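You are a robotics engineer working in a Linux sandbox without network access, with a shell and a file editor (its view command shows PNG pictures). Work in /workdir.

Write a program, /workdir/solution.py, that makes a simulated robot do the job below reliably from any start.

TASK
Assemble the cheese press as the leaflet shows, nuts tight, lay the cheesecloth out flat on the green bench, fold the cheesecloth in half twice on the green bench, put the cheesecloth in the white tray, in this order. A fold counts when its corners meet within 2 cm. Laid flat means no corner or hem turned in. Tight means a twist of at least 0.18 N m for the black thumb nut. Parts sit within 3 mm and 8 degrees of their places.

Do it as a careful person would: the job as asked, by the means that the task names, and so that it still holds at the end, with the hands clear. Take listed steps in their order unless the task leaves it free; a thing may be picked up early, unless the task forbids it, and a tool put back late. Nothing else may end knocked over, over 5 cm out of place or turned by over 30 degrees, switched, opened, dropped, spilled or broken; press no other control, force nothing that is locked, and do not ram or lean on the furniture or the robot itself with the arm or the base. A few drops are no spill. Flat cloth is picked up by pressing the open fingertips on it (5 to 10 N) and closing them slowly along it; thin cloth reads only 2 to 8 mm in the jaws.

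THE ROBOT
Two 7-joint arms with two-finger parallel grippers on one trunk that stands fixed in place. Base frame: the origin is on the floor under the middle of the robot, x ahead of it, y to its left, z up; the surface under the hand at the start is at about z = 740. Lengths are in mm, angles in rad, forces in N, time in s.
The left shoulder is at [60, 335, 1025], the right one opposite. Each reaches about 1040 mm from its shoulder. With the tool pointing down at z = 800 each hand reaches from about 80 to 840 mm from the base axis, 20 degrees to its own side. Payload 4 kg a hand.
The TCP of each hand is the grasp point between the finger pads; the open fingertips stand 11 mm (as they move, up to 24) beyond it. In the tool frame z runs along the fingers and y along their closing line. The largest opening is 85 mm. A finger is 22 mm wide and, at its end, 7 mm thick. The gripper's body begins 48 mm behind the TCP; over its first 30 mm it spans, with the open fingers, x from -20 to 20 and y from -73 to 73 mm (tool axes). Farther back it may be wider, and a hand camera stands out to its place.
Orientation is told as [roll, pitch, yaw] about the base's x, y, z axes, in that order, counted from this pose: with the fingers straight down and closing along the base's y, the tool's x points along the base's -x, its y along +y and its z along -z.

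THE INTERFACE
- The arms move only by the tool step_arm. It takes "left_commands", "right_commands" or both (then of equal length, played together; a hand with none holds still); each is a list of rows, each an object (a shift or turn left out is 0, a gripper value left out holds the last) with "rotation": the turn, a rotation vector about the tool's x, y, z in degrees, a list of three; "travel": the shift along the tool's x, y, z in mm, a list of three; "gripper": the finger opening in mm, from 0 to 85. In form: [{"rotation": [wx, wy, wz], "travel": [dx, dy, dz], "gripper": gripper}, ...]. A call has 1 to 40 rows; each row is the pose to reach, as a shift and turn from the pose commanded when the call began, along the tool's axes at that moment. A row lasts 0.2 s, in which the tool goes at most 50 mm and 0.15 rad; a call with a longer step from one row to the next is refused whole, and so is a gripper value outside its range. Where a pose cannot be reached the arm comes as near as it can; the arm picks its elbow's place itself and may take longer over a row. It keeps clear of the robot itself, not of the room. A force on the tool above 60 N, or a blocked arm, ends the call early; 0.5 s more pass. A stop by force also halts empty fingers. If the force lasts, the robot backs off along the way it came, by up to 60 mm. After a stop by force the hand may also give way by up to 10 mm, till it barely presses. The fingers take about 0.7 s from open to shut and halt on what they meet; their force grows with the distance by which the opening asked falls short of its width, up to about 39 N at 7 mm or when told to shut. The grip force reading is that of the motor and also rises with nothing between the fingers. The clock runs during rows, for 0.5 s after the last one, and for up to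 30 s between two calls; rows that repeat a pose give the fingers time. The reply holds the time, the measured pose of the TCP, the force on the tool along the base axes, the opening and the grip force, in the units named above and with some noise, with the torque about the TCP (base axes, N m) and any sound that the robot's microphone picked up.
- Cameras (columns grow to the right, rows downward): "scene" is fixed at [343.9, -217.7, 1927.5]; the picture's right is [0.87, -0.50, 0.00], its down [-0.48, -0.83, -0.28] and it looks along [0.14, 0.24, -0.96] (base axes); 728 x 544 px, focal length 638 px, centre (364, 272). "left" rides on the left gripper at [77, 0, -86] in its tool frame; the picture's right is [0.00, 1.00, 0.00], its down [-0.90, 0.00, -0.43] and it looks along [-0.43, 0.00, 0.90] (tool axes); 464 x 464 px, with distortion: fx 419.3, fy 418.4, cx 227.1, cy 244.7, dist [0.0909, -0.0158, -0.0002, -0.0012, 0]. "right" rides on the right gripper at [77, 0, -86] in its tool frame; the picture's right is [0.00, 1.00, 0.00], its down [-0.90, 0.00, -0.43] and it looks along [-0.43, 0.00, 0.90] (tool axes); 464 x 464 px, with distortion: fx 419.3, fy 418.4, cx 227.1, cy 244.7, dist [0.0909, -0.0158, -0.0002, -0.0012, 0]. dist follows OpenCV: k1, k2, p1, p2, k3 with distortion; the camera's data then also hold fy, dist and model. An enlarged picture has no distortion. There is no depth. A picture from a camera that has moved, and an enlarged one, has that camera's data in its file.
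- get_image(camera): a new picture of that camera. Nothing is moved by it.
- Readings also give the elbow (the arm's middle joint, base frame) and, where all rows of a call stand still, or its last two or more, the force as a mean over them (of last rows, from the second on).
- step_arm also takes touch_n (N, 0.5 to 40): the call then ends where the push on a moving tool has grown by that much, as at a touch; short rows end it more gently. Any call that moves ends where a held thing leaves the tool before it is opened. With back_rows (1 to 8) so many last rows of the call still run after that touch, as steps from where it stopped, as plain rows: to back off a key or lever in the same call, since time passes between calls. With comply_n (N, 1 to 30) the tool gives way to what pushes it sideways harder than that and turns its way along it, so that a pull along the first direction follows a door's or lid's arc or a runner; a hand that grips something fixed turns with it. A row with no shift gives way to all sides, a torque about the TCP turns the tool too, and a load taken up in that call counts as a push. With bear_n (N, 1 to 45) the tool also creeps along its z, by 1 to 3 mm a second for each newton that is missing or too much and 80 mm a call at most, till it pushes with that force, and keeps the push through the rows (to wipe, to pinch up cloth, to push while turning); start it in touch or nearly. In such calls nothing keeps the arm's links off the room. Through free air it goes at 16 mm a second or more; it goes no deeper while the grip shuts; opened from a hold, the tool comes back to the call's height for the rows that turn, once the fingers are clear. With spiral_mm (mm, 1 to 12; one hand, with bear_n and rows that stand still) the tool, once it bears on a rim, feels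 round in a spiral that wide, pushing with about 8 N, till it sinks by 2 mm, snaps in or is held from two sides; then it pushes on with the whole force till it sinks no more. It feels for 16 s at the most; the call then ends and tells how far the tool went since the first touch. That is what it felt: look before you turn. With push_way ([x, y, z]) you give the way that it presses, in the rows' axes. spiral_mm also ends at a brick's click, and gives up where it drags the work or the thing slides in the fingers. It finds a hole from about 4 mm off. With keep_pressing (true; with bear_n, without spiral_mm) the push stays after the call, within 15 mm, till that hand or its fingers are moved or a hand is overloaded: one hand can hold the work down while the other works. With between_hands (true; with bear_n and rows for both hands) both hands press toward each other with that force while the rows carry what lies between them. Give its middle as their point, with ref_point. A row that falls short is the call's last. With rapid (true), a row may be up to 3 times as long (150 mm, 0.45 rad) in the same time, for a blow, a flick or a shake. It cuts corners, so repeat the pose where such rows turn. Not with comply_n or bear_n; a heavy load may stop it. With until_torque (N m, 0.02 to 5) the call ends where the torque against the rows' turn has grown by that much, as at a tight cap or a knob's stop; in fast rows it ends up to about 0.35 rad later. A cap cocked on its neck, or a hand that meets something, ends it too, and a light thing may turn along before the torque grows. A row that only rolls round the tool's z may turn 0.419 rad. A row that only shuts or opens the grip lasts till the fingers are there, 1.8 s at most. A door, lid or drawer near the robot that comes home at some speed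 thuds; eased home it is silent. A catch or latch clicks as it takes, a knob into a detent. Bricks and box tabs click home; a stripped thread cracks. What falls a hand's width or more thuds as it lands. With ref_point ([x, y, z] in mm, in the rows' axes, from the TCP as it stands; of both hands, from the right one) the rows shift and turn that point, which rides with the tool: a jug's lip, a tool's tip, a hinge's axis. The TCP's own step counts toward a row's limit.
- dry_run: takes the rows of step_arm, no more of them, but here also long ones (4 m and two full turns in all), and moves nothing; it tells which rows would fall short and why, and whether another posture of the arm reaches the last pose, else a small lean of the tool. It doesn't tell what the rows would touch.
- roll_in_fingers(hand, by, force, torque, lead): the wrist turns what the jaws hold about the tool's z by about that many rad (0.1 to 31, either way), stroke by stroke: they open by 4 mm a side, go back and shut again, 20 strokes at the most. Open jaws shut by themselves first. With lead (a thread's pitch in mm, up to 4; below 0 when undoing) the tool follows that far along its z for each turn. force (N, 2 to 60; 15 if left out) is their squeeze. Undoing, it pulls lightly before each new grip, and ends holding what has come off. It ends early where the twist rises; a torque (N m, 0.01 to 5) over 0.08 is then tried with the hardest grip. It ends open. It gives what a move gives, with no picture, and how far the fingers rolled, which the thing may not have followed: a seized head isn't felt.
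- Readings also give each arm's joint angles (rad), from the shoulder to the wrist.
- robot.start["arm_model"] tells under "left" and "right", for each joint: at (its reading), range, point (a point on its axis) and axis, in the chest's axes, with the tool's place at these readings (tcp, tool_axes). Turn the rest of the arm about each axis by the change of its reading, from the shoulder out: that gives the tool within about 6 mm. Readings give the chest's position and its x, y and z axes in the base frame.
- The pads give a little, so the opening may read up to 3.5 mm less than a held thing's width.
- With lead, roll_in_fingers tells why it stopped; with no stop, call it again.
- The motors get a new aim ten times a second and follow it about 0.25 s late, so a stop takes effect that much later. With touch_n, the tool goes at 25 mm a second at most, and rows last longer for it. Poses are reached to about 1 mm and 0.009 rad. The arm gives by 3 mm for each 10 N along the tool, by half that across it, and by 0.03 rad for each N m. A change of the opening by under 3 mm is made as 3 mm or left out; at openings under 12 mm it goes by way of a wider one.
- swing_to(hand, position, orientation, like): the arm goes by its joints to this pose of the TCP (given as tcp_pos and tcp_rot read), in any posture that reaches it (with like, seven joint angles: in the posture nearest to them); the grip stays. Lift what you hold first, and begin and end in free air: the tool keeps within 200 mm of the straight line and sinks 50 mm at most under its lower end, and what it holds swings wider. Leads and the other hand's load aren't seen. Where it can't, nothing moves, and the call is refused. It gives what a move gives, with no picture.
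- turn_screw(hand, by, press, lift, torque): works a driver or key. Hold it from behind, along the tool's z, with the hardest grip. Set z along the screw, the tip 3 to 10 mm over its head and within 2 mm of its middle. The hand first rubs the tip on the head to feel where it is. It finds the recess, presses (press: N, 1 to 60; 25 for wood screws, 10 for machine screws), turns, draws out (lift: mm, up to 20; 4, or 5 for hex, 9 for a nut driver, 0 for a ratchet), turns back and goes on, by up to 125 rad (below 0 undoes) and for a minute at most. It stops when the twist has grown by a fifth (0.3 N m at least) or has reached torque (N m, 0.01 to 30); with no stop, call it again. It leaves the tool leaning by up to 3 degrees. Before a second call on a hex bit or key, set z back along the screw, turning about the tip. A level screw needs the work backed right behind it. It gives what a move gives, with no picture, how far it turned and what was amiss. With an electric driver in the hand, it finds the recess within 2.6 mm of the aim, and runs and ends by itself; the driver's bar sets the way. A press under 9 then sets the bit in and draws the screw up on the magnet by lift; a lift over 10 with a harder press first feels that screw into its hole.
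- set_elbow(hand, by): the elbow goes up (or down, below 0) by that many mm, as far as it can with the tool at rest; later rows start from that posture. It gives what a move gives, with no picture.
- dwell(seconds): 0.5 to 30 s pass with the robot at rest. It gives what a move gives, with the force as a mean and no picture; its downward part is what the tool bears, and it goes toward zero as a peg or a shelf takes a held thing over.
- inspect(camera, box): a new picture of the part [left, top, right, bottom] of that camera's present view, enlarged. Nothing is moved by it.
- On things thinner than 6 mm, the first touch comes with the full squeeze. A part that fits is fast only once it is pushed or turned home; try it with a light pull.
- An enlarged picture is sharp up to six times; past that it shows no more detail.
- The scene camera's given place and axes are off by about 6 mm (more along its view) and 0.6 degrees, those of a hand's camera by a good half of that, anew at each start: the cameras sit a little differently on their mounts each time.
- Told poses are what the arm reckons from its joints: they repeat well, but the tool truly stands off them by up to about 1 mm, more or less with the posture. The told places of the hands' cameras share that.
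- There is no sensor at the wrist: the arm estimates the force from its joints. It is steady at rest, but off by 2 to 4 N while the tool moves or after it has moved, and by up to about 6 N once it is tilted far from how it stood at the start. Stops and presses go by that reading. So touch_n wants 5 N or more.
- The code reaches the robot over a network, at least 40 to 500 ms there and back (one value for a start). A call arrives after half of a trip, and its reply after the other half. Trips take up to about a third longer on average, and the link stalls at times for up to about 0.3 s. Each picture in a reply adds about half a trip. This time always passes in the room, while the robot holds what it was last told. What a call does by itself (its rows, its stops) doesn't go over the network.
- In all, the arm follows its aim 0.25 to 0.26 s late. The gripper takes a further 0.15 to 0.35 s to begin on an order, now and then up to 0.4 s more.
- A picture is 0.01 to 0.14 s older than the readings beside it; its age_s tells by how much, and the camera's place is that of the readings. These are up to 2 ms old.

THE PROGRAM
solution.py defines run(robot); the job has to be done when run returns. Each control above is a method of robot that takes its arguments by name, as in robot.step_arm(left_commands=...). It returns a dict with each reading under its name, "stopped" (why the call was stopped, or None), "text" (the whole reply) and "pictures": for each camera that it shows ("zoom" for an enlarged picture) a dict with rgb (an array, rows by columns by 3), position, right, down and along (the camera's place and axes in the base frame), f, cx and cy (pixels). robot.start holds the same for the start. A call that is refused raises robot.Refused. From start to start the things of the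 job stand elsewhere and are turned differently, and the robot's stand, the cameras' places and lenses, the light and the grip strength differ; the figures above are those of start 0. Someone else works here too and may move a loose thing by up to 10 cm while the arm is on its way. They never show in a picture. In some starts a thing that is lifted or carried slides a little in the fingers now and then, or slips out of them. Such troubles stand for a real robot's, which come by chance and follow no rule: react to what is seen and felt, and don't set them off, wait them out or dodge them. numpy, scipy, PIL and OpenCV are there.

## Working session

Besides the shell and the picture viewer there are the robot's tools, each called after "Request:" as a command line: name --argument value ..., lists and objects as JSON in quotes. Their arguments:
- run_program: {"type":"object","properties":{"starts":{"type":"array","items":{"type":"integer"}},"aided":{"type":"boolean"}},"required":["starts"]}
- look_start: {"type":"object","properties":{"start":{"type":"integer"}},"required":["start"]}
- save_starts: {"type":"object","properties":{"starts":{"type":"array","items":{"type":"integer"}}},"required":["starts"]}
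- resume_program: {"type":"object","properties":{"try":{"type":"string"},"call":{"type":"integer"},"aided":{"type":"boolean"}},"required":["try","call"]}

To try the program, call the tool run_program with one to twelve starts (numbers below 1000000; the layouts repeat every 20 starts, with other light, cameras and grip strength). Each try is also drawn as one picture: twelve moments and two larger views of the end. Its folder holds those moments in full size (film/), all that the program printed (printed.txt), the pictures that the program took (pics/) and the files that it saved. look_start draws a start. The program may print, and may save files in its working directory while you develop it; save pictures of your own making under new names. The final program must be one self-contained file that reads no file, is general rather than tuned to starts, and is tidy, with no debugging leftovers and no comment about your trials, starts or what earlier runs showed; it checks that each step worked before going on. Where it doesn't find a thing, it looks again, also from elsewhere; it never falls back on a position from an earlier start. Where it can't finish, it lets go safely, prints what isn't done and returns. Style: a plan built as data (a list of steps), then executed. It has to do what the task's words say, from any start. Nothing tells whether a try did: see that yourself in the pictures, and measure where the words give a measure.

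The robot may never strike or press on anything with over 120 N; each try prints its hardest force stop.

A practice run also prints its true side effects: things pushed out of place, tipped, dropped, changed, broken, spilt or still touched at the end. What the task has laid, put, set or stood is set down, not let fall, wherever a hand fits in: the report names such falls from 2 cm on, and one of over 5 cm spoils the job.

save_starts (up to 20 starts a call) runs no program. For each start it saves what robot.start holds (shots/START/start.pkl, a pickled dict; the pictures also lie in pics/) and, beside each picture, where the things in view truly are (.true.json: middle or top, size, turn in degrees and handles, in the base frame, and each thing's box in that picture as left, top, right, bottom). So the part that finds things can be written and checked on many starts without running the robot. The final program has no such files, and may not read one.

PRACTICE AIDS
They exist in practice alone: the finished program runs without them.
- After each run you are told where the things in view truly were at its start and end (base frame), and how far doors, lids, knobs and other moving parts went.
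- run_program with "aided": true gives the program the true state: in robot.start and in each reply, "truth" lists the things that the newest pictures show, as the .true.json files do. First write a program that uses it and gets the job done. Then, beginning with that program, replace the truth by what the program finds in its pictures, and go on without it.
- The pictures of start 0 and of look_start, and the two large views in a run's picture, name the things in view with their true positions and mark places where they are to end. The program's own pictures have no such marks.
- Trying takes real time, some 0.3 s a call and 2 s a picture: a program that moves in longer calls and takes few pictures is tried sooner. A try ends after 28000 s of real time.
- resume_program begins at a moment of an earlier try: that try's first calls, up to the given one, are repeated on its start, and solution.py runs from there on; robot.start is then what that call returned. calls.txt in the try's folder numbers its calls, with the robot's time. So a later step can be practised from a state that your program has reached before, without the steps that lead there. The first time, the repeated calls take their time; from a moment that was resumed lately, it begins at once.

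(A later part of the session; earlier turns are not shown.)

```bash
cd /workdir; cat dev/50_cloth.py
```

```text
# ---------------------------------------------------------------- the cloth: seeing it

CLOTH = 310.0
CLOTH_TOP = BENCH + 3
CORNERS = ((1, -1), (1, 1), (-1, 1), (-1, -1))


@dataclass
class Sheet:
    """The cloth from above: its outline, and the rectangle that fits it, with x about away from the robot."""
    outline: np.ndarray
    frame: Frame
    size: np.ndarray

    @staticmethod
    def of(outline):
        yaw = wrap(math.radians(cv2.minAreaRect(outline[:, :2].astype(np.float32))[2]), PI / 2)
        frame = Frame(outline.mean(axis=0), about_z(yaw))
        for _ in range(3):
            local, turns, ends = frame.local(outline), [], []
            for axis in (0, 1):
                across = local[:, 1 - axis]
                middle = np.abs(across) < 0.8 * np.percentile(np.abs(across), 90)
                for side in (-1, 1):
                    edge = middle & (local[:, axis] * side > 0)
                    slope, end = np.polyfit(across[edge], local[edge, axis], 1)
                    turns.append((slope if axis else -slope, edge.sum()))
                    ends.append(end)
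            ends = np.reshape(ends, (2, 2))
            turn = np.average([turn for turn, _ in turns], weights=[count ** 2.0 for _, count in turns])
            frame = frame @ Frame(vec(*ends.mean(axis=1), 0), about_z(turn))
        return Sheet(outline, frame, ends[:, 1] - ends[:, 0])

    @property
    def corners(self):
        """Far right, far left, near left and near right."""
        local = self.frame.local(self.outline)[:, :2]
        return self.outline[[np.argmax(local @ signs) for signs in CORNERS]]

    @property
    def area(self):
        return cv2.contourArea(self.outline[:, :2].astype(np.float32))

    def span(self, axis, place):
        """The two ends of the cloth along one of its axes, on the line that is this far from its middle."""
        local = self.frame.local(self.outline)
        halves = [local[local[:, axis] * side > 0] for side in (-1, 1)]
        misses = [np.abs(half[:, 1 - axis] - place) for half in halves]
        return [self.frame.place(half[miss < miss.min() + 15].mean(axis=0)) for half, miss in zip(halves, misses)]

    def corner_way(self, corner):
        """The direction that halves the cloth's angle at this corner, pointing in."""
        offsets = self.outline - corner
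        distance = np.linalg.norm(offsets, axis=1)
        ways = (offsets / np.maximum(distance, 1)[:, None])[(distance > 15) & (distance < 42)]
        sides = np.cross(ways.mean(axis=0), ways)[:, 2] > 0
        return heading(unit(ways[sides].mean(axis=0)) + unit(ways[~sides].mean(axis=0)))


def cloth_mask(view):
    tints = view.bench_tints(1.2)
    return cleaned((tints[..., 1] < -0.15) & (-tints[..., 1] > 0.62 * tints[..., 0]) & (tints[..., 2] > -0.6), 5)


def cloth_outline(view, least=0.1):
    for contour in contours_of(cloth_mask(view))[:1]:
        outline = view.on_level(contour, CLOTH_TOP)
        if cv2.contourArea(outline[:, :2].astype(np.float32)) > least * CLOTH ** 2:
            return outline
    raise Trouble("the cloth was not found")


def see_cloth(job, closely=False):
    """The cloth as the scene camera shows it. A closer look with the left hand first corrects that camera."""
    rough = cloth_outline(job.survey())
    low, high = rough.min(axis=0), rough.max(axis=0)
    view = job.zoom((low + high) / 2, *((high - low)[:2] / 2 + 30))
    if closely:
        sheet = Sheet.of(cloth_outline(view))
        yaw = nearest_yaw(sheet.frame.yaw, easy_yaw("left", sheet.frame.p), PI / 2)
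        above = Pose(at_height(sheet.frame.p + along(yaw) * 60, 1070), yaw, 0.44 * np.cross(UP, along(yaw)))
        job.arms.swing("left", within_reach("left", above))
        job.arms.grip("left", 0)
        nearby = Sheet(cloth_outline(job.look("left")), sheet.frame, sheet.size)
        for pixel, seen, true in zip(job.scene.pixels(sheet.corners), sheet.corners, nearby.corners):
            if norm(seen - true) < 25:
                job.add_landmark(job.scene.on_level(pixel, CLOTH_TOP), true)
        view.remount(job.mounts["scene"])
        job.arms.park()
    return Sheet.of(cloth_outline(view))


@dataclass
class Lane:
    """The bench that a move needs: how far it goes each way from the cloth's middle, and where that is best.

    hands are (x, y, radius) discs in which a hand comes down lower than the press stands.
    """
    back: float
    ahead: float
    left: float
    right: float
    wanted: np.ndarray
    hands: tuple

    def find(self, job):
        """The frame near the wanted place that has most bare bench round the lane, and how much that is."""
        room = job.room(cv2.dilate(cloth_mask(job.overview), np.ones((7, 7), np.uint8)))
        press = np.min([np.linalg.norm(GROUND - job.base.place(vec(x, 0, 0)), axis=-1) for x in range(-80, 81, 20)], axis=0) - 18
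        spots = [(room, x, y, 0) for x in np.linspace(-self.back, self.ahead, 25) for y in (-self.right, self.left)]
        spots += [(room, x, y, 0) for x in (-self.back, 0, self.ahead) for y in np.linspace(-self.right, self.left, 25)]
        spots += [(press, *disc) for disc in self.hands]
        distance = np.linalg.norm(GROUND - at_height(self.wanted, BENCH), axis=-1)
        choices = []
        for yaw in np.radians(np.arange(-20, 21, 4)):
            spare = np.min([ndimage.shift(free, -(about_z(yaw) @ vec(x, y, 0))[:2] / GRID, order=0, cval=-50) - radius
                            for free, x, y, radius in spots], axis=0)
            rating = np.minimum(spare, 16) - 0.0008 * distance ** 2 - 12 * abs(yaw)
            best = np.unravel_index(rating.argmax(), rating.shape)
            choices.append((rating[best], Frame(GROUND[best], about_z(yaw)), spare[best]))
        return max(choices, key=lambda choice: choice[0])[1:]


# ---------------------------------------------------------------- the cloth: holding it

TIP = fingertip(0)


def tips_at(hand, point, yaw, lean=np.zeros(3)):
    """The pose in which the shut fingertips are at the point, leaning more if the arm needs that."""
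    lean = within_reach(hand, Pose(point + turned(lean) @ UP * TIP, yaw, lean)).lean
    return Pose(point + turned(lean) @ UP * TIP, yaw, lean)


@dataclass
class Nip:
    """A hand's place at a ridge of cloth: where its shut fingertips are, and which way is out across the ridge.

    camera is 1 or -1 for the way along the ridge that the hand's camera is on; splay leans the wrist that way.
    """
    point: np.ndarray
    out: float
    camera: float
    splay: float = 0.0

    @property
    def ridge(self):
        return along(self.out + self.camera * PI / 2)

    def pose(self, hand, roll=0.0):
        """With a roll, the wrist leans inward across the ridge."""
        yaw = nearest_yaw(heading(self.ridge) + PI, easy_yaw(hand, self.point))
        lean = turned(np.cross(along(self.out), UP) * roll) @ turned(np.cross(UP, self.ridge) * self.splay)
        level = Pose.of(Frame(self.point, lean @ about_z(yaw) @ FINGERS_DOWN), yaw)
        return tips_at(hand, self.point, level.yaw, level.lean)

    def opened(self, hand, gap):
        """The pose in which the lowest edges of the open fingers are at the nip's height."""
        pose = self.pose(hand)
        return pose.shifted(UP * 11 * math.sin(norm(pose.lean)) + pose.frame.R[:, 2] * (TIP - fingertip(gap)))

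    def moved(self, outward=0.0, up=0.0):
        return Nip(self.point + along(self.out) * outward + UP * up, self.out, self.camera, self.splay)

    def toward(self, other, share):
        return Nip(self.point + (other.point - self.point) * share, self.out + wrap(other.out - self.out) * share,
                   self.camera, self.splay + (other.splay - self.splay) * share)


def posed(nips, outward=0.0, up=0.0, roll=0.0):
    return {hand: nip.moved(outward, up).pose(hand, roll) for hand, nip in nips.items()}


def carry(job, *stages, **options):
    """Moves the hands together through stages, each of which has a pose for every one of them."""
    job.arms.move_both({hand: [stage[hand] for stage in stages] for hand in stages[0]}, **options)


def come_over(job, poses, opening):
    """Brings the hands through free air to a little above these poses."""
    arms = job.arms
    middle = np.mean([pose.p for pose in poses.values()], axis=0)
    for hand in sorted(poses, key=lambda hand: -poses[hand].p[0]):
        if norm((arms.aim[hand].p - poses[hand].p)[:2]) > 200:
            arms.rise(TRAVEL_Z, [hand])
            aside = poses[hand].shifted(unit(at_height(poses[hand].p - middle, 0)) * 30)
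            arms.swing(hand, within_reach(hand, aside.at(TRAVEL_Z)))
    carry(job, {hand: pose.shifted(UP * 60) for hand, pose in poses.items()}, grip=opening)


def pinch(job, nips, opening, force, ease, sweep=False, thickness=0.0, taut=0.0):
    """Presses the open fingers on the cloth and shuts them slowly. From the gap ease on, they no longer press.

    With sweep the inner finger stays put. The hand rolls so that it stands higher than the outer one by thickness.
    Each hand draws away from its camera's side by taut, so that the ridge between two hands comes out straight.
    """
    def pose(hand, gap, reach):
        shut = nips[hand].moved((gap - opening) / 2 * sweep, thickness / 2).pose(hand, -thickness / (max(gap, 14) + 7))
        return shut.shifted(UP * 11 * math.sin(norm(shut.lean)) + shut.frame.R[:, 2] * (TIP - reach))

    def drawn(hand, share):
        return arms.aim[hand].p - nips[hand].ridge * taut * share

    arms, reach = job.arms, fingertip(opening)
    touch = {hand: pose(hand, opening, reach) for hand in nips}
    come_over(job, touch, opening)
    carry(job, *({hand: touch[hand].shifted(UP * rise) for hand in nips} for rise in (40, 8, 4, 1)), grip=opening)
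    bear_down(job, nips, force)
    if taut:
        arms.play({hand: [touch[hand].shifted(drawn(hand, share) - touch[hand].p) for share in (0.25, 0.5, 0.7, 0.7)]
                   for hand in nips}, bear_n=force)
    gaps = [*np.linspace(opening, ease, math.ceil((opening - ease) / 6) + 1)[1:], ease, ease, ease]
    arms.play({hand: [pose(hand, gap, 0.3 * reach + 0.7 * fingertip(gap + 6))
                      .shifted(drawn(hand, 0.3 * (opening - gap) / (opening - ease)) - touch[hand].p) for gap in gaps]
               for hand in nips}, gaps, bear_n=force)
    pinched(job, nips)
    arms.play({hand: [arms.aim[hand].shifted(UP * 1.5)] * 6 for hand in nips}, [ease, ease, 0, 0, 0, 0])
    check_holding(job, nips)


def check_holding(job, hands=HANDS):
    for hand in hands:
        if not 0.7 < job.arms.gap(hand) < 16:
            raise Trouble(f"the {hand} hand does not hold the cloth")


def scoop(job, nips, opening=44.0, force=8.0, outside=4.0, thickness=0.0, ease=14.0):
    """One finger pins the cloth near its edge and the other pushes the edge up against it. Returns the holds."""
    pinch(job, {hand: nip.moved(outside - opening / 2) for hand, nip in nips.items()}, opening, force, ease, True, thickness)
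    return {hand: nip.moved(outside - opening + ease / 2) for hand, nip in nips.items()}


def open_along(job, ways, opening):
    """Opens the fingers while each hand moves its way by half the opening."""
    arms = job.arms
    gaps = [*np.linspace(14, opening, math.ceil((opening - 14) / 8) + 1), opening]
    arms.play({hand: [arms.aim[hand].shifted(way * gap / 2) for gap in gaps] for hand, way in ways.items()}, gaps)


def lift_off(job, hands=HANDS, by=34.0):
    arms = job.arms
    carry(job, {hand: within_reach(hand, arms.aim[hand].shifted(UP * by)) for hand in hands}, speed=100)


def bear_down(job, hands, force):
    job.arms.play({hand: [job.arms.aim[hand]] * 4 for hand in hands}, bear_n=force)


def press_at(job, poses, opening, force):
    """Brings the fingertips down on the cloth in these poses."""
    come_over(job, poses, opening)
    carry(job, *({hand: pose.shifted(UP * up) for hand, pose in poses.items()} for up in (30, 16, 8, 3)), grip=opening)
    bear_down(job, poses, force)


def wipe_outward(job, nips, first, last, force=6.0):
    """The fingers press at the nips, open by first. The inner one stays there while the outer one wipes outward."""
    def pose(hand, gap):
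        return nips[hand].moved((gap - first) / 2).opened(hand, gap)

    arms = job.arms
    bear_down(job, nips, force)
    start = max(first + 6, 13)
    gaps = [*np.linspace(start, last, math.ceil((last - start) / 6) + 1)] + [last] * 2
    arms.play({hand: [pose(hand, gap).shifted(arms.aim[hand].p - pose(hand, first).p) for gap in gaps] for hand in nips},
              gaps, bear_n=force)
    lift_off(job, nips)
```

```bash
cd /workdir; cat dev/60_fold.py; cat dev/main_d3.py dev/cl3.py dev/aid.py; cat dev/cs3.sh
```

```text
# ---------------------------------------------------------------- the cloth: laying it flat

FLAT_LANE = Lane(160, 175, 160, 160, vec(480, 0, 0), hands=((0, 145, 70), (115, 115, 60)))
STRIP_LANE = Lane(105, 100, 180, 185, vec(420, 0, 0), hands=((157, 135, 49), (85, 185, 30)))
TRAY_AREA = vec(560, -340, BENCH), 240
TRAY_PLAY = 17.0


def see_tray(job):
    for tray in find_from_afar(job.overview, TRAY, *TRAY_AREA)[:1]:
        return tray
    raise Trouble("the tray was not found")


def slide_tray(job, shift):
    """Draws the tray along the bench, with the right hand's open fingers inside its leading wall."""
    job.survey()
    tray = see_tray(job)
    way = along(nearest_yaw(tray.yaw, heading(shift), PI / 2))
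    inside = Nip(tray.p + way * 85 + UP * 10, heading(way) + PI / 2, -1 if way[1] > 0 else 1).opened("right", 85)
    come_over(job, {"right": inside}, 85)
    job.arms.lower("right", inside.p[2], speed=60)
    job.arms.move("right", job.arms.aim["right"].shifted(way * (TRAY_PLAY + norm(shift))), speed=40)
    job.arms.move("right", job.arms.aim["right"].shifted(-way * 10), speed=60)
    lift_off(job, ["right"], 70)
    job.survey()
    job.tray_aside += at_height(see_tray(job).p - tray.p, 0)


def make_room(job):
    """Slides the tray aside if the bench is too narrow for the cloth."""
    job.survey()
    if not norm(job.tray_aside) and min(lane.find(job)[1] for lane in (FLAT_LANE, STRIP_LANE)) < 14:
        slide_tray(job, vec(0, -55, 0))


def return_tray(job):
    if norm(job.tray_aside) > 20:
        slide_tray(job, -job.tray_aside)
    if norm(job.tray_aside) > 30:
        raise Trouble("the tray is not back in its place")


def draw_out(job, sheet):
    """Hangs the cloth by its near corners and draws it along the bench. Returns where the hands let it go."""
    def line(x, z, slack=0.0, splay=0.0):
        return {hand: Nip(lane.place(vec(x, (CLOTH / 2 - 36 - slack) * side, z)), lane.yaw + side * PI / 2, -side, splay)
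                for hand, side in SIDE.items()}

    lane, _ = FLAT_LANE.find(job)
    nips = {}
    for hand, corner in zip(HANDS, sheet.corners[2:]):
        out = sheet.corner_way(corner) + PI - SIDE[hand] * PI / 4
        nips[hand] = Nip(at_height(corner, BENCH) + along(out - SIDE[hand] * PI / 2) * 6, out, -SIDE[hand])
    held = scoop(job, nips, opening=40, force=7, outside=3)
    near = lane.local(np.mean([nip.point for nip in held.values()], axis=0))[0]
    carry(job, posed(held, up=36), speed=100)
    carry(job, *map(posed, (line(near + 40, 135, 5), line(40, 320), line(200, 320, splay=-0.2))), speed=200, rest=1)
    check_holding(job)
    carry(job, *map(posed, (line(200, 296, splay=-0.2), line(-20, 46), line(-70, 13), line(-141, 11))), speed=150, rest=1)
    carry(job, posed(line(-146, 8)), speed=80)
    open_along(job, {hand: lane.R[:, 1] * side for hand, side in SIDE.items()}, 46)
    lift_off(job)
    return line(-146, 0)


def smooth_corner(job, sheet, hand, nip):
    """Wipes out the ridge that the hand has left at its corner, if the corner has not sprung out by itself."""
    local = Frame(nip.point, about_z(nip.out)).local(sheet.outline)
    reach = local[np.abs(local[:, 1] + 4 * nip.camera) < 9, 0].max(initial=0)
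    if not 5 < reach < 30:
        return
    astride = {face: nip.moved(reach + face - 15) for face in (8, -9)}
    come_over(job, {hand: astride[8].opened(hand, 30)}, 30)
    carry(job, {hand: astride[8].moved(up=21).opened(hand, 30)}, speed=100, rest=2)
    carry(job, *({hand: astride[-9].moved(up=up).opened(hand, 30)} for up in (4, 1)), speed=60)
    wipe_outward(job, {hand: astride[-9]}, 30, 30 + min(46 - reach, 42))


def pull_taut(job, sheet):
    """Presses near the far left and near right corners and slides them apart."""
    inward = -sheet.frame.R[:, 0] - sheet.frame.R[:, 1]
    spots = {"left": sheet.corners[1] + inward * 40, "right": sheet.corners[3] - inward * 8}
    yaws = {"left": sheet.frame.yaw + PI / 2, "right": easy_yaw("right", spots["right"])}
    apart = unit(spots["left"] - spots["right"])
    press_at(job, {hand: tips_at(hand, at_height(spots[hand], BENCH), yaws[hand]) for hand in HANDS}, 0, 5)
    job.arms.play({hand: [job.arms.aim[hand].shifted(apart * side * way) for way in (*np.linspace(2.8, 14, 5), 14)]
                   for hand, side in SIDE.items()}, bear_n=5)
    lift_off(job)


def lay_flat(job):
    ends = draw_out(job, see_cloth(job, closely=True))
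    smooth_corner(job, see_cloth(job), "right", ends["right"])
    pull_taut(job, see_cloth(job))


# ---------------------------------------------------------------- the cloth: folding it and putting it away

def fold_once(job, opening=56, ease=24, inset=15, taut=8):
    """Hangs the cloth by its middle line, so that the halves fall together, and lays it down away from the robot."""
    def line(frame, x, z, roll=0.0):
        return {hand: Nip(frame.place(vec(x, half * side, z)), frame.yaw, -side).pose(hand, -0.55 * roll)
                for hand, side in SIDE.items()}

    sheet = see_cloth(job, closely=True)
    strip, _ = STRIP_LANE.find(job)
    left, right = (np.mean(sheet.span(0, y), axis=0) for y in (130, -130))
    across = np.mean(sheet.span(1, 0), axis=0) - sheet.frame.p
    middle = Frame(at_height((left + right) / 2 + across, BENCH + 2), about_z((heading(left - right) - PI / 2 + sheet.frame.yaw) / 2))
    half = CLOTH / 2 - inset
    pinch(job, {hand: Nip(middle.place(vec(2, half * side, 0)), middle.yaw, -side) for hand, side in SIDE.items()}, opening, 8, ease, taut=taut)
    half += 1 + taut * 0.7
    hang, end = CLOTH / 2 - 16, CLOTH / 4 - 24
    carry(job, line(middle, 0, 23), line(middle, 0, hang + 49), speed=130)
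    carry(job, line(strip, end - hang - 85, hang + 51), speed=130, rest=2)
    check_holding(job)
    carry(job, line(strip, end - hang - 85, hang - 2), line(strip, end - hang - 15, hang - 27),
          line(strip, end - 50, 45, 0.7), line(strip, end - 12, 12, 1), line(strip, end, 8, 1), speed=120, rest=1)
    ahead, aims = strip.R[:, 0], job.arms.aim
    open_along(job, dict.fromkeys(HANDS, ahead + UP * 0.52), 30)
    carry(job, *({hand: within_reach(hand, aims[hand].shifted(shift)) for hand in HANDS}
                 for shift in (ahead * 14, ahead * 24 + UP * 30)), speed=100)


def end_nips(far, near, out):
    """The places for both hands at the end of the strip that has these corners."""
    inward = unit(near - far)
    return {"left": Nip(at_height(near - inward * 137, BENCH), out, 1, 0.2),
            "right": Nip(at_height(near - inward * 16, BENCH), out, 1, -0.28)}


def sight_end(job, far, near):
    """The corners of the strip's left end as the right hand's camera shows them near their known places."""
    view = job.look("right")
    outline = cloth_outline(view, least=0.01)
    shape, tool = view.blockers[0]
    outline = outline[view.shows(view.pixels(outline), 3) & ~shape.hides(tool.local(outline), tool.local(view.camera.p))]
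    ahead, left, _ = Frame(near, about_z(heading(far - near))).local(outline).T
    end = np.abs(left) < 28
    if end.sum() < 40:
        return far, near
    corner = np.flatnonzero(end)[np.argmax((left - ahead)[end])]
    return far + outline[corner] - near, outline[corner]


def fold_again(job, opening=50, ease=18, short=36, force=14):
    """Carries the right end of the strip over onto its left end and smooths it down there."""
    def stage(share, up):
        return posed({hand: held[hand].toward(goals[hand].moved(short), share) for hand in HANDS}, up=up)

    sheet = see_cloth(job)
    far_right, far_left, near_left, near_right = sheet.corners
    out = sheet.frame.yaw - PI / 2
    goals = end_nips(far_left, near_left, out)
    probe(job, "start", sheet)
    held = scoop(job, end_nips(far_right, near_right, out), opening, force, outside=4, thickness=1.0, ease=ease)
    way = norm(goals["left"].point - held["left"].point) - short
    carry(job, stage(0.04, 18), stage(0.42, 0.42 * way), stage(0.58, 0.42 * way), stage(0.88, 12 + 0.12 * way), speed=110, rest=1)
    check_holding(job)
    goals = end_nips(*sight_end(job, far_left, near_left), out)
    carry(job, stage(0.94, 26), stage(1, 12), speed=60, rest=1)
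    probe(job, "down", sheet)
    open_along(job, dict.fromkeys(HANDS, sheet.frame.R[:, 1]), 40)
    lift_off(job)
    probe(job, "off", sheet)
    behind = {hand: Nip(goal.point, goal.out + PI, -goal.camera, goal.splay).moved(-52) for hand, goal in goals.items()}
    carry(job, {hand: nip.moved(up=40).opened(hand, 0) for hand, nip in behind.items()}, grip=0, rest=3)
    carry(job, *({hand: nip.moved(up=up).opened(hand, 0) for hand, nip in behind.items()} for up in (13, 7, 4)), speed=100)
    wipe_outward(job, behind, 0, 44)


def crease(job, inside=8, force=14):
    """Presses the spine of the folded cloth flat, which draws the two halves into line."""
    sheet = see_cloth(job)
    spine = sheet.span(1, 0)[0] + sheet.frame.R[:, 1] * inside
    press_at(job, {"right": Nip(at_height(spine, BENCH + 4), sheet.frame.yaw, 1).opened("right", 85)}, 85, force)
    probe(job, "pressed", sheet)
    lift_off(job, ["right"])


def put_in_tray(job, opening=26, force=12, thickness=2.5, height=72, ease=14):
    """Takes the folded cloth by its spine and draws it over the tray's rim, so that its layers trail in order."""
    def place(x, z):
        return {"right": Nip(tray.p + along(way) * x + UP * z, way, 1).pose("right")}

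    sheet = see_cloth(job)
    tray = see_tray(job)
    spine = Nip(at_height(sheet.span(1, 0)[0], BENCH), sheet.frame.yaw - PI / 2, 1)
    way = nearest_yaw(tray.yaw, (spine.out + heading(tray.p - spine.point)) / 2, PI / 2)
    held = scoop(job, {"right": spine}, opening, force, outside=5, thickness=thickness, ease=ease)
    carry(job, posed(held, 12, 22), posed(held, 45, height), speed=70)
    check_holding(job, held)
    carry(job, place(-150, height), place(-70, height), place(0, height - 12), place(35, 30), place(45, 14), speed=80, rest=1)
    check_holding(job, held)
    open_along(job, {"right": along(way)}, 36)
    lift_off(job, held, 70)
_st=slide_tray
def slide_tray(job,shift):
    _st(job,shift); t=thing(LAST[0],'white tray') if LAST[0] else None; print(' tray',I(job.tray_aside[:2]),t and (t[0]['centre'][:2],t[0]['yaw']))
_lf=Lane.find
def _find(self,job):
    r=_lf(self,job); print(' L',I(r[0].p[:2]),round(math.degrees(r[0].yaw)),round(r[1])); return r
Lane.find=_find
def run(robot):
    job=Job(robot); g=job.arms; n=startno(); v=VAR.get(n,({},{},{},{}))
    print('V',v)
    try:
        if 'mock' not in os.getcwd(): find_base(job)
        else: job.base=Frame(vec(600,280,740))
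        make_room(job)
        lay_flat(job)
        TAG[0]='F0'; PP[0]=True; fold_once(job,**v[0]); PP[0]=False
        TAG[0]='F1'; fold_again(job,**v[1])
        TAG[0]='F2'; crease(job,**v[2])
        if 'mock' not in os.getcwd(): return_tray(job)
        TAG[0]='F3'; put_in_tray(job,**v[3])
        TAG[0]='T'; see_cloth(job)
    except Trouble as t:
        print('TROUBLE',t); g.move_both({h:[g.aim[h]]*3 for h in HANDS},grip=40); job.survey()
D=dict
VAR={22:({},D(),D(),D()),25:({},D(),D(),D()),26:({},D(),D(),D()),32:({},D(),D(),D(opening=32)),18:({},D(),D(inside=14),D()),19:(D(inset=27),D(),D(inside=14),D(opening=32)),73:(D(inset=27),D(),D(),D())}
LAST=[None]
_call2=Arms.call
def _keepreply(self,name,**k):
    r=_call2(self,name,**k)
    if r.get('pictures') and 'truth' in r: LAST[0]=r
    return r
Arms.call=_keepreply
J=[None]
_init=Job.__init__
def _i(self,robot): _init(self,robot); J[0]=self
Job.__init__=_i
def truecorners():
    c=thing(LAST[0],'cheesecloth') if LAST[0] else None; return np.array(c[0]['own_corners']) if c else np.zeros((4,3))
def spreadof(K): return '%d/%d'%tuple(round(max(norm((a-b)[:n]) for a in K for b in K)) for n in(2,3))
def I(v): return np.rint(v).astype(int).tolist()
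def zs(job,tag,cam='right'):
    r=job.arms.call('get_image',camera=cam); _k[0]+=1; Image.fromarray(r['pictures'][cam]['rgb']).save(f's{_k[0]:02d}_{tag}.png')
    pickle.dump((r['pictures'][cam],job.arms.tool(cam).p,job.arms.tool(cam).R,job.arms.gap(cam),job.mounts[cam],truecorners()),open(f's{_k[0]:02d}_{tag}.pkl','wb'))
TAG=['']
_zoom=Job.zoom
def _z(self,*a):
    v=_zoom(self,*a); _k[0]+=1; Image.fromarray(v.rgb).save(f's{_k[0]:02d}_z{TAG[0]}.png')
    pickle.dump((LAST[0] and LAST[0]['pictures'].get('zoom'),self.mounts['scene'],truecorners()),open(f's{_k[0]:02d}_z{TAG[0]}.pkl','wb')); return v
Job.zoom=_z
_ch=check_holding
def check_holding(job,hands=HANDS):
    print(' g',*[job.arms.gap(h) for h in hands])
    if HOLDPICS[0]:
        zs(job,'hold',[*hands][-1]); K=truecorners(); print('  S',spreadof(K),'z',I(K[:,2]-740))
    _ch(job,hands)
HOLDPICS=[False]
_pinch=pinch
def pinch(job,nips,*a,**k):
    K=truecorners(); out=[]
    for n in nips.values():
        D=Frame(n.moved(a[0]/2).point,about_z(n.out)).local(K); out+=[[I(d[:2]) for d in D if norm(d[:2])<35] or round(min((Frame(n.point,about_z(n.out)).local((K[i]+K[j])/2) for i,j in((0,3),(1,2))),key=norm)[0])]
    print(' b',*out); _pinch(job,nips,*a,**k)
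_see=see_cloth
def see_cloth(job,closely=False):
    s=_see(job,closely); K=truecorners()
    if closely: print(' cal',*[I((c-K[np.argmin(np.linalg.norm(K-c,axis=1))])[:2]) for c in s.corners]); zs(job,'near','left'); K=truecorners()
    pass; L=s.frame.local(K); c=thing(LAST[0],'cheesecloth') if LAST[0] else None; t=TAG[0]
    if t=='F0': print('F0',I(s.size),'K',*[I(l) for l in L],'open',c and c[0]['lies_open'])
    if t=='F1': print('F1',I(s.size),'miss',I((K[0]-K[3])@s.frame.R),I((K[1]-K[2])@s.frame.R))
    if t in('F2','F3','T'):
        D=(K-K.mean(0))@s.frame.R; print(t,I(s.size),'SPREAD',spreadof(K),'x',I(D[:,0]),'y',I(D[:,1]),'z',I(K[:,2]-740))
    TAG[0]=''; return s
_sm=smooth_corner
def smooth_corner(job,sheet,hand,nip):
    local = Frame(nip.point, about_z(nip.out)).local(sheet.outline)
    print(' e',round(float((truecorners()[3]-nip.point)@along(nip.out))),round(local[np.abs(local[:, 1] + 4 * nip.camera) < 9, 0].max(initial=0))); _sm(job,sheet,hand,nip)
def calib(job):
    if not LAST[0]: return
    true=View(job.arms.robot.start['pictures']['scene']); t=(thing(LAST[0],'white tray') or thing(LAST[0],'cloth tray'))
    job.survey(); s=see_tray(job); t=(thing(LAST[0],'white tray') or thing(LAST[0],'cloth tray'))[0]; print('tray err',(s.p-vec(*t.get('centre',t.get('top'))))[:2])
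def variant():
    f='/workdir/dev/counter'; v=int(open(f).read()); open(f,'w').write(str(v+1)); return v


def probe(job,tag,sheet):
    if tag!='start': zs(job,tag,'right')
    D=sheet.frame.local(truecorners()); SH[0]=sheet
    print(' ',tag,'x',I(D[:,0]),'y',I(D[:,1]),*(['z',I(D[:,2]+3)] if tag!='start' else ['c',I(sheet.frame.local(sheet.corners[2]))[:2]]))
SH=[None]
_se=sight_end
def sight_end(job,far,near):
    r=_se(job,far,near); D=SH[0].frame.local(truecorners()); zs(job,'sight','right')
    print(' se',I(SH[0].frame.local(r[1]))[:2],'K1',I(D[1])[:2],'K2',I(D[2])[:2]); return r
def pinched(job,nips):
    if len(nips)==2 and PP[0]: zs(job,'pinchL','left'); zs(job,'pinchR','right')
PP=[False]
import pickle
from PIL import Image
np.set_printoptions(precision=1,suppress=True,linewidth=200)
def proj(c,P):
    d=np.asarray(P,float)-c['position']; z=d@c['along']
    return np.stack([c['cx']+c['f']*(d@c['right'])/z,c['cy']+c['f']*(d@c['down'])/z],-1)
def things(T):
    if isinstance(T,dict): T=T.get('scene',T)
    if isinstance(T,dict): T=T['things']
    return T
def thing(r,n):
    return [t for t in things(r['truth']) if t['name']==n]
_k=[0]
def snap(g,name,c,half=220,z=760):
    sc=g.robot.start['pictures']['scene'] if 'scene' in g.robot.start['pictures'] else SC[0]
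    P=np.array([[c[0]+a*half,c[1]+b*half,z] for a in(-1,1) for b in(-1,1)]); u=proj(sc,P)
    box=np.clip([*u.min(0),*u.max(0)],0,[728,544,728,544])
    r=g.call('inspect',camera='scene',box=[int(x) for x in box])
    _k[0]+=1; Image.fromarray(r['pictures']['zoom']['rgb']).save(f's{_k[0]:02d}_{name}.png')
    return r
SC=[None]
def hsnap(g,name,h):
    r=g.call('get_image',camera=h)
    _k[0]+=1; Image.fromarray(r['pictures'][h]['rgb']).save(f's{_k[0]:02d}_{name}.png')
    return r
def state(g,tag,hands=HANDS):
    print(tag,'t',g.reading['time_s'],*[f"{h[0]}: {g.tool(h).p} F{g.force(h)} gap {g.gap(h)} grip {g.reading[h+'_grasp_force']}" for h in hands], g.reading['stopped'] or '')
import os,re
def startno():
    m=re.search(r'start(\d+)',os.getcwd()); return int(m.group(1)) if m else -1
def cloth(r):
    c=thing(r,'cheesecloth')
    if not c: print('no cloth'); return None
    c=c[0]; print('   cloth',np.array(c['own_corners']).astype(int).tolist(),'top',c['top_z'],'open',c['lies_open']); return np.array(c['own_corners'])
import builtins
_log=open('log.txt','a')
def print(*a,**k):
    builtins.print(*a,file=_log,**k); _log.flush()
_call=Arms.call
def _logged(self,name,**k):
    try: r=_call(self,name,**k)
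    except Trouble as e:
        print('  !!',e); raise
    self.ncall=getattr(self,'ncall',0)+1
    if 'left_tcp_pos' in r:
        extra=[l for l in r['text'].split('\n') if not re.match(r'(left_|right_|chest|time_s|(left|right) joints allow)',l)]
        extra=[l.split('; the commanded')[0] for l in extra if 'as much as was asked' not in l and 'amount asked' not in l and not l.startswith('picture')]
        if extra: print(f'  #{self.ncall} {name}:',' | '.join(extra)[:400])
        if any('short' in l for l in extra): print('     q',np.array(r['left_joint angles']).round(2).tolist(),np.array(r['right_joint angles']).round(2).tolist())
    return r
Arms.call=_logged
#!/bin/bash
for d in $(ls -d /workdir/runs/$1* | sort -V); do echo "## $(basename $d) $(grep -v 'stops so far[^|]*$\|^ *q \|get_image: *$\|inspect: *$' $d/log.txt | cut -c1-${2:-110} | tr '\n' ';' | sed 's/  */ /g; s/, /,/g') $(grep -A12 Traceback $d/printed.txt | tail -4)"; done
```

```bash
cd /workdir; cat dev/40_press.py; cat dev/main_p6.py
```

```text
# ---------------------------------------------------------------- the press: finding things

@dataclass(eq=False)
class Part:
    """A part of the press and how it is handled. Heights are counted from its underside.

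    The fingers close on width, aside from its axis, with their tips at the height tips. In the base's frame
    it meets its guide at the height mouth and ends at the height seat. It may hang askew in the hand by slack.
    """
    kind: Kind
    width: float
    aside: float
    tips: float
    mouth: float
    seat: float
    slack: float
    footprint: tuple

    @property
    def opening(self):
        return self.width + 20


HOOP_PART = Part(HOOP, width=4.3, aside=41, tips=29, mouth=29, seat=23, slack=0.06, footprint=((0, 55),))
FOLLOWER_PART = Part(FOLLOWER, width=32, aside=0, tips=45, mouth=75, seat=29, slack=0.06, footprint=((0, 50),))
BAR_PART = Part(BAR, width=30, aside=0, tips=2, mouth=ROD_TOP, seat=99, slack=0.11,
                footprint=((-80, 25), (-45, 25), (0, 42), (45, 25), (80, 25)))
NUT_PART = Part(NUT, width=32, aside=0, tips=5, mouth=ROD_TOP, seat=124, slack=0.12, footprint=((0, 42),))
NUT_RUN = 36.0
NUT_PITCH = 1.25
NUT_TORQUE = 0.35
PRESS_AREA = vec(520, 200, BENCH), 420


def over(point, height, yaw=None):
    """The left hand's pose above a point."""
    yaw = easy_yaw("left", point) if yaw is None else yaw
    return within_reach("left", Pose(at_height(point, height), yaw))


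def look_from(job, pose, **options):
    job.arms.travel("left", pose, **options)
    return job.look("left")


def with_press(job, view):
    """Tells the view which parts already stand on the base."""
    view.blockers += [(part.kind.shape, job.base @ Frame(vec(x, 0, part.seat))) for part, x in job.fitted]
    return view


def sight_base(job, view, slack=1.0):
    """Corrects the base's place by this picture. Returns whether it shows the base there."""
    frame = fit([view], BASE.shape, job.base, vec(slack, slack, 0.1, 1e-4, 1e-4, slack / 120), (4 + 3 * slack, 5, 4, 3, 2, 2))
    choices = [(frame, agreement([view], BASE.shape, frame) + 0.05)]
    if choices[0][1] < 0.55:
        choices.append(find_nearby(view, BASE, job.base, 25))
    frame, rating = max(choices, key=lambda choice: choice[1])
    if rating > 0.5:
        job.base = Frame(at_height(frame.p, BENCH), about_z(frame.yaw))
    return rating > 0.5


def find_base(job):
    """Finds the base from afar and then from above. The first time, this also calibrates the cameras."""
    for seen in find_from_afar(job.survey(), BASE, *PRESS_AREA)[:2]:
        centre = easy_yaw("left", seen.p)
        view = look_from(job, over(seen.p + along(centre) * -20, 965))
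        view.blockers += [(part.kind.shape, seen @ Frame(vec(x, 0, part.seat))) for part, x in job.fitted]
        frame, rating = find_nearby(view, BASE, seen, 45)
        if rating < 0.35:
            continue
        if job.base is None:
            views = [view] + [look_from(job, over(frame.p - along(yaw) * 20, height, yaw), height=945)
                              for yaw, height in ((centre + 2.1, 945), (centre - 2.1, 965))]
            frame = fit(views, BASE.shape, frame, vec(8, 8, 0.3, 1e-3, 1e-3, 0.1), (14, 10, 6, 4, 3, 2, 2), job.mounts["left"])
            if agreement(views, BASE.shape, frame) < 0.55:
                job.mounts["left"][:] = 0
                continue
            job.add_landmark(seen.place(UP * 23), frame.place(UP * 23))
        elif wrap(frame.yaw - job.base.yaw) ** 2 > (PI / 2) ** 2:
            frame = frame @ Frame(np.zeros(3), about_z(PI))
        job.base = frame
        return
    raise Trouble("the base was not found")


def inspect_press(job, x=0.0):
    """A picture of the press from above the place x, with the base's place checked."""
    for _ in range(2):
        spot = job.base.place(vec(x, 0, 0))
        yaw = nearest_yaw(job.base.yaw + PI / 2, easy_yaw("left", spot), PI)
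        view = with_press(job, look_from(job, over(spot + along(yaw) * -15, 960, yaw), height=950))
        if sight_base(job, view, slack=3.0):
            return view
        find_base(job)
    raise Trouble("the base cannot be made out")


def rods_of(base):
    return [base.place(vec(x, 0, 0)) for x in (-ROD_X, ROD_X)]


def bring_in_reach(job):
    """Slides the bare base, held by its round boss, till the left hand can stand upright over both rods."""
    def range_of(base):
        return max(norm((rod - shoulder("left"))[:2]) for rod in rods_of(base))

    if range_of(job.base) < 688:
        return
    arms = job.arms
    away = at_height(job.base.p - shoulder("left"), 0)
    shift = unit(away) * min(0.0, 666 - norm(away))
    for turn in np.linspace(0, wrap(heading(away) + PI / 2 - job.base.yaw, PI), 13):
        if range_of(Frame(job.base.p + shift, about_z(job.base.yaw + turn))) < 676:
            break
    yaw = nearest_yaw(job.base.yaw + PI / 4, easy_yaw("left", job.base.p) - turn / 2, PI / 2)
    grasp = within_reach("left", Pose(job.base.p + UP * (23 + fingertip(85)), yaw))
    arms.travel("left", within_reach("left", grasp.shifted(UP * 130)), grip=85)
    arms.move("left", grasp.shifted(UP * 15), speed=100)
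    arms.lower("left", grasp.p[2] - 3)
    arms.move("left", arms.aim["left"].shifted(UP * (fingertip(76) - fingertip(85) + 0.7)), grip=85)
    arms.grip("left", 0)
    if arms.gap("left") > 70:
        arms.move("left", Pose(arms.aim["left"].p + shift, yaw + turn, grasp.lean), speed=40)
    arms.grip("left", 85)
    arms.move("left", within_reach("left", arms.aim["left"].shifted(UP * 140)), speed=120)
    find_base(job)
    if range_of(job.base) > 692:
        raise Trouble("the base is still out of reach")


def elbow_room(job, pose, opening):
    """The least distance of the hand from the base's rods, and of its fingers from the loose nuts."""
    def flat(points):
        return pose.frame.local(np.array([at_height(point, pose.p[2]) for point in points]).reshape(-1, 3))[:, :2]

    hand = [((77, 0), 34), ((0, 0), 48), ((0, 48), 30), ((0, -48), 30)]
    room = [norm(rod - centre) - radius for rod in flat(rods_of(job.base)) for centre, radius in hand]
    nuts = [nut for nut in flat([nut.p for nut in job.loose_nuts]) if norm(nut) > 22]
    return min(room + [norm(nut - (0, side * (opening / 2 + 4))) - 24 for nut in nuts for side in (-1, 1)])


def grasp_for(job, part, frame):
    """The pose in which the left hand takes a part that lies at frame."""
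    axis, easy, lean = frame.R[:, 2], easy_yaw("left", frame.p), np.zeros(3)
    if part.kind.period:
        choices = [(frame.yaw + turn, shift) for turn in (0, PI) for shift in (0, -30, 30)]
        lean = swing(UP, axis) * 0.4 * (frame.tilt > part.slack)
    elif frame.tilt > part.slack:
        choices = [(heading(axis) + turn, 0) for turn in (0, PI)]
    else:
        choices = [(easy + turn * PI / 6, 0) for turn in range(-4, 5)]
    rated = []
    for yaw, shift in choices:
        pinched = frame.place(vec(shift, 0, part.tips + 6)) + along(yaw + PI / 2) * part.aside
        pose = Pose(pinched + turned(lean) @ UP * (fingertip(part.width) - 6), nearest_yaw(yaw, easy), lean)
        twist = abs(pose.yaw - easy)
        rated.append((min(elbow_room(job, pose, part.opening), 6) - twist - 0.2 * abs(shift) - 100 * (twist > 2.6), pose))
    return within_reach("left", max(rated, key=lambda item: item[0])[1])


def home_in(job, part, guess):
    """Follows a part with the hand's camera till the hand stands over its grasp. Returns its frame, or None."""
    frame, last = guess, None
    for looks in range(4):
        grasp = grasp_for(job, part, frame)
        if looks and norm((grasp.p - last.p)[:2]) < 8 and abs(grasp.yaw - last.yaw) < 0.25:
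            return frame
        if looks == 3:
            return None
        height = grasp.p[2] + 45 + part.kind.spread
        view = look_from(job, over(grasp.p - along(grasp.yaw) * 0.2 * part.kind.spread, height, grasp.yaw),
                         height=height if looks else TRAVEL_Z, grip=85)
        frame, rating = find_nearby(view, part.kind, frame, 30)
        if rating < 0.5:
            return None
        last = grasp


def find_part(job, part):
    """Finds a loose part and leaves the left hand above it."""
    def loose(kind):
        found = find_from_afar(job.overview, kind, *PRESS_AREA)
        taken = [job.scene.pixels(job.base.place(vec(x, 0, other.seat + other.kind.shape.face))) for other, x in job.fitted]
        return [frame for frame in found
                if all(norm(job.scene.pixels(frame.place(UP * kind.shape.face)) - pixel) > 9 for pixel in taken)]

    job.survey()
    job.loose_nuts = loose(NUT)[:2]
    for seen in loose(part.kind)[:4]:
        frame = home_in(job, part, seen)
        if frame is not None:
            top = UP * part.kind.shape.face
            if frame.tilt < part.slack and norm((frame.p - seen.p)[:2]) < 12:
                job.add_landmark(job.scene.on_level(job.scene.pixels(seen.place(top)), frame.place(top)[2]), frame.place(top))
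            return frame
    raise Trouble(f"no loose {part.kind.name} was found")


# ---------------------------------------------------------------- the press: putting parts in place

def take(job, part, frame):
    """Picks the part up, and notes where it sits in the tool's frame."""
    arms = job.arms
    grasp = grasp_for(job, part, frame)
    arms.move("left", grasp.shifted(UP * 45), grasp.shifted(UP * 30), grip=part.opening)
    short = arms.lower("left", grasp.p[2])
    if short > 9:
        raise Trouble(f"something is in the way of the fingers at the {part.kind.name}")
    if short > 1.5:
        arms.move("left", arms.aim["left"].shifted(UP * 2))
    arms.grip("left", 0)
    if not part.width - 3.5 < arms.gap("left") < part.width + 7:
        raise Trouble(f"the fingers missed the {part.kind.name}")
    job.carried = part, arms.tool("left").inverse() @ frame
    if arms.move("left", arms.aim["left"].shifted(UP * 30), speed=80) or arms.gap("left") < part.width - 3.5:
        raise Trouble(f"the {part.kind.name} slipped")


def let_go(job, part):
    job.arms.grip("left", part.opening)
    job.carried = None
    job.arms.move("left", within_reach("left", job.arms.aim["left"].shifted(UP * 45)), speed=120)


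def pose_for(held, target):
    """The left hand's pose that brings the part, held so, to target."""
    return Pose.of(target @ held.inverse(), easy_yaw("left", target.p))


def upright(held):
    """The frame of a round part, turned about its own axis so that its x lies along the tool's."""
    axis = held.R[:, 2]
    ahead = unit(vec(-1, 0, 0) + axis * axis[0])
    return Frame(held.p, np.column_stack([ahead, np.cross(axis, ahead), axis]))


def set_down(job):
    """Stands the carried part on a free spot of the bench. Returns about where it is then."""
    part, held = job.carried
    spot = job.free_spot(part.footprint)
    yaw = nearest_yaw(spot.yaw, easy_yaw("left", spot.p), PI)
    held = upright(held)
    level = pose_for(held, Frame(spot.p, about_z(yaw)))
    pose = Pose(level.p, yaw, level.lean * min(1.0, 0.2 / max(norm(level.lean), 0.2)))
    pose = within_reach("left", pose.shifted(spot.p - (pose.frame @ held).p))
    job.arms.travel("left", pose.shifted(UP * 22))
    job.arms.lower("left", pose.p[2] - 4, touch=6)
    let_go(job, part)
    return Frame(spot.p, about_z(yaw))


def fetch(job, part, frame=None):
    """Gets the part square into the hand. One that lies tilted or awkwardly is first stood on the bench."""
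    for _ in range(3):
        frame = frame or find_part(job, part)
        take(job, part, frame)
        if job.carried[1].tilt < part.slack:
            return
        frame = home_in(job, part, set_down(job))
    raise Trouble(f"the {part.kind.name} does not lie level")


def sight_held(job, view):
    """Measures how the carried part sits in the hand now."""
    part, held = job.carried
    tool = job.arms.tool("left")
    tilt = 0.015 if part is NUT_PART else 0.05
    doubt = vec(2, 2, 1.5, tilt, tilt, 0.02 if part.kind.period else 1e-3)
    frames = [fit([view], part.kind.shape, tool @ Frame(held.p + vec(x, 0, z), held.R), doubt, (12, 9, 6, 4, 3, 2, 2))
              for x, z in ((0, 0), (3, 0), (-3, 0), (0, 4))]
    ratings = [agreement([view], part.kind.shape, frame) - 0.005 * norm(tool.local(frame.p) - held.p) for frame in frames]
    frame = frames[int(np.argmax(ratings))]
    job.carried = part, upright(tool.inverse() @ frame)
    view.blockers.append((part.kind.shape, frame))
    if max(ratings) < 0.35 or job.carried[1].tilt > 2 * part.slack:
        raise Trouble(f"the {part.kind.name} has shifted in the fingers")


def insert(job, part, x):
    """Lowers the carried part onto its seat at the place x along the base, and lets go."""
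    arms = job.arms

    def pose_at(height):
        place = job.base.place(vec(x, 0, height))
        yaw = nearest_yaw(job.base.yaw + (PI / 2 if part is NUT_PART else 0), easy_yaw("left", place), PI)
        return pose_for(upright(job.carried[1]), Frame(place, about_z(yaw)))

    for attempt in range(2):
        view = look_from(job, within_reach("left", pose_at(part.mouth + 25)), height=pose_at(ROD_TOP + 25).p[2])
        sight_held(job, view)
        if sight_base(job, with_press(job, view)):
            break
        if attempt:
            raise Trouble("the base cannot be made out")
        find_base(job)
    arms.settle("left", pose_at(part.mouth + 5))
    floor, speed = pose_at(part.seat).p[2] - 4, 10 if part is NUT_PART else 25
    short = arms.lower("left", floor, speed=speed)
    if short > 7.5:
        arms.play({"left": [arms.aim["left"]] * 2}, bear_n=10, spiral_mm=3)
        short = arms.lower("left", floor, touch=9, speed=speed)
    if part is NUT_PART:
        sight_held(job, job.look("left"))
        short = (arms.tool("left") @ job.carried[1]).p[2] - (BENCH + part.seat - 4)
    if short > 14:
        arms.move("left", pose_at(part.mouth + 10), speed=60)
        raise Trouble(f"the {part.kind.name} does not go in")
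    job.fitted.append((part, x))
    let_go(job, part)


def check_seat(job, part, x):
    """Looks at the part's seat. Returns the part's frame if it lies askew there, and whether it sits right."""
    view = inspect_press(job, x)
    view.blockers.pop(1 + job.fitted.index((part, x)))
    seat, shape = job.base @ Frame(vec(x, 0, part.seat)), part.kind.shape
    doubt = vec(1.5, 1.5, 2, 0.01, 0.01, 0.01 if part.kind.period else 1e-3)
    if part is NUT_PART:
        frames = [fit([view], shape, Frame(seat.p + UP * rise), doubt) for rise in (-7, 0, 7)]
        return None, max(agreement([view], shape, frame) for frame in frames) > 0.5
    level = fit([view], shape, seat, doubt)
    frame, rating = find_nearby(view, part.kind, seat, 25)
    if agreement([view], shape, level) > max(0.45, rating - 0.06):
        frame = level
    elif rating < 0.57:
        return None, False
    off = seat.local(frame.p)
    return frame, norm(off[:2]) < 2.7 and abs(off[2]) < 3.5 and frame.tilt < 0.06


def install(job, part, x=0.0):
    """Puts a part on the press and checks that it sits there. One left askew on its seat is put in anew."""
    frame = None
    for _ in range(3):
        if (part, x) not in job.fitted:
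            fetch(job, part, frame)
            insert(job, part, x)
        frame, seated = check_seat(job, part, x)
        if seated:
            return
        job.fitted.remove((part, x))
    raise Trouble(f"the {part.kind.name} does not sit right")


# ---------------------------------------------------------------- the press: the nuts

def steady_base(job):
    """Holds the base down with the right hand's fingertips, so that it cannot turn with a nut."""
    arms = job.arms
    inspect_press(job)
    corners = [job.base.place(vec(x, y, 23)) for x in (-84, 84) for y in (-46, 46)]
    spot = min(corners, key=lambda corner: norm(corner - shoulder("right")))
    back = unit(at_height(shoulder("right") - spot, 0))
    pose = Pose(spot + back * 15.6 + UP * 21.6, easy_yaw("right", spot), 1.05 * np.cross(UP, back))
    arms.move("left", within_reach("left", arms.aim["left"].at(1010)))
    arms.travel("right", pose.shifted(back * 70 + UP * 70), grip=0)
    arms.move("right", pose.shifted(UP * 12), pose.shifted(UP * 3), speed=100)
    arms.press_down({"right": [arms.aim["right"]] * 6}, 25, keep_pressing=True)
    if norm(arms.tool("right").p - pose.p) > 9:
        raise Trouble("the right hand did not come to rest on the base")


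def release_base(job):
    arms = job.arms
    arms.resync("right")
    lifted = arms.aim["right"].shifted(UP * 12)
    arms.move("right", lifted, lifted.shifted(UP * 20 - 90 * lifted.frame.R[:, 2]), speed=100)


def turn_nut(job, x):
    """Screws a nut some way down its rod. Returns whether it has come tight on the bar."""
    arms = job.arms
    sunk = min(job.wound[x], NUT_RUN) * NUT_PITCH / (2 * PI)
    grasp = job.base.place(vec(x, 0, NUT_PART.seat - sunk + NUT_PART.tips + fingertip(NUT_PART.width)))
    arms.travel("left", Pose(grasp + UP * 35, easy_yaw("left", grasp)), height=940, grip=NUT_PART.opening - 8)
    arms.settle("left", Pose(grasp, easy_yaw("left", grasp)))
    reply = arms.call("roll_in_fingers", hand="left", by=float(np.clip(NUT_RUN - job.wound[x], 5, 15)),
                      torque=NUT_TORQUE, lead=NUT_PITCH)
    arms.resync("left")
    let_go(job, NUT_PART)
    if "nothing" in (reply["stopped"] or ""):
        raise Trouble("the fingers missed the nut")
    job.wound[x] += reply["fingers rolled"]
    return "torque asked for" in (reply["stopped"] or "") and job.wound[x] > NUT_RUN - 12


def tighten_nuts(job):
    """Screws the two nuts down by turns, so that the bar stays level, till both are tight."""
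    steady_base(job)
    tight = [False]
    for x in (-ROD_X, ROD_X) * 8:
        tight.append(turn_nut(job, x))
        if all(tight[-2:]):
            release_base(job)
            if not all(check_seat(job, NUT_PART, x)[1] for x in job.wound):
                raise Trouble("a nut is not on its rod")
            return
    raise Trouble("the nuts do not come tight")

traced('turn_nut',lambda r,j,*a: f"{j.arms.joints('left')}"); traced('steady_base',lambda r,j: f"{j.arms.tool('right').p} {j.arms.force('right')}"); traced('bring_in_reach'); traced('recover')
PLAN=[Step("find base",find_base),Step("reach",bring_in_reach),Step("hoop",install,(HOOP_PART,)),Step("follower",install,(FOLLOWER_PART,)),Step("bar",install,(BAR_PART,)),
 Step("nut 1",install,(NUT_PART,-ROD_X)),Step("nut 2",install,(NUT_PART,ROD_X)),Step("tighten",tighten_nuts)]
def run(robot):
    job=Job(robot)
    for st in PLAN[:-1]:
        print('=====',st.name,job.arms.ncall)
        if not attempt(job,st): print('GAVE UP'); break
    job.survey()
    if 'truth' in job.arms.reading: print(job.arms.reading['truth'])
```

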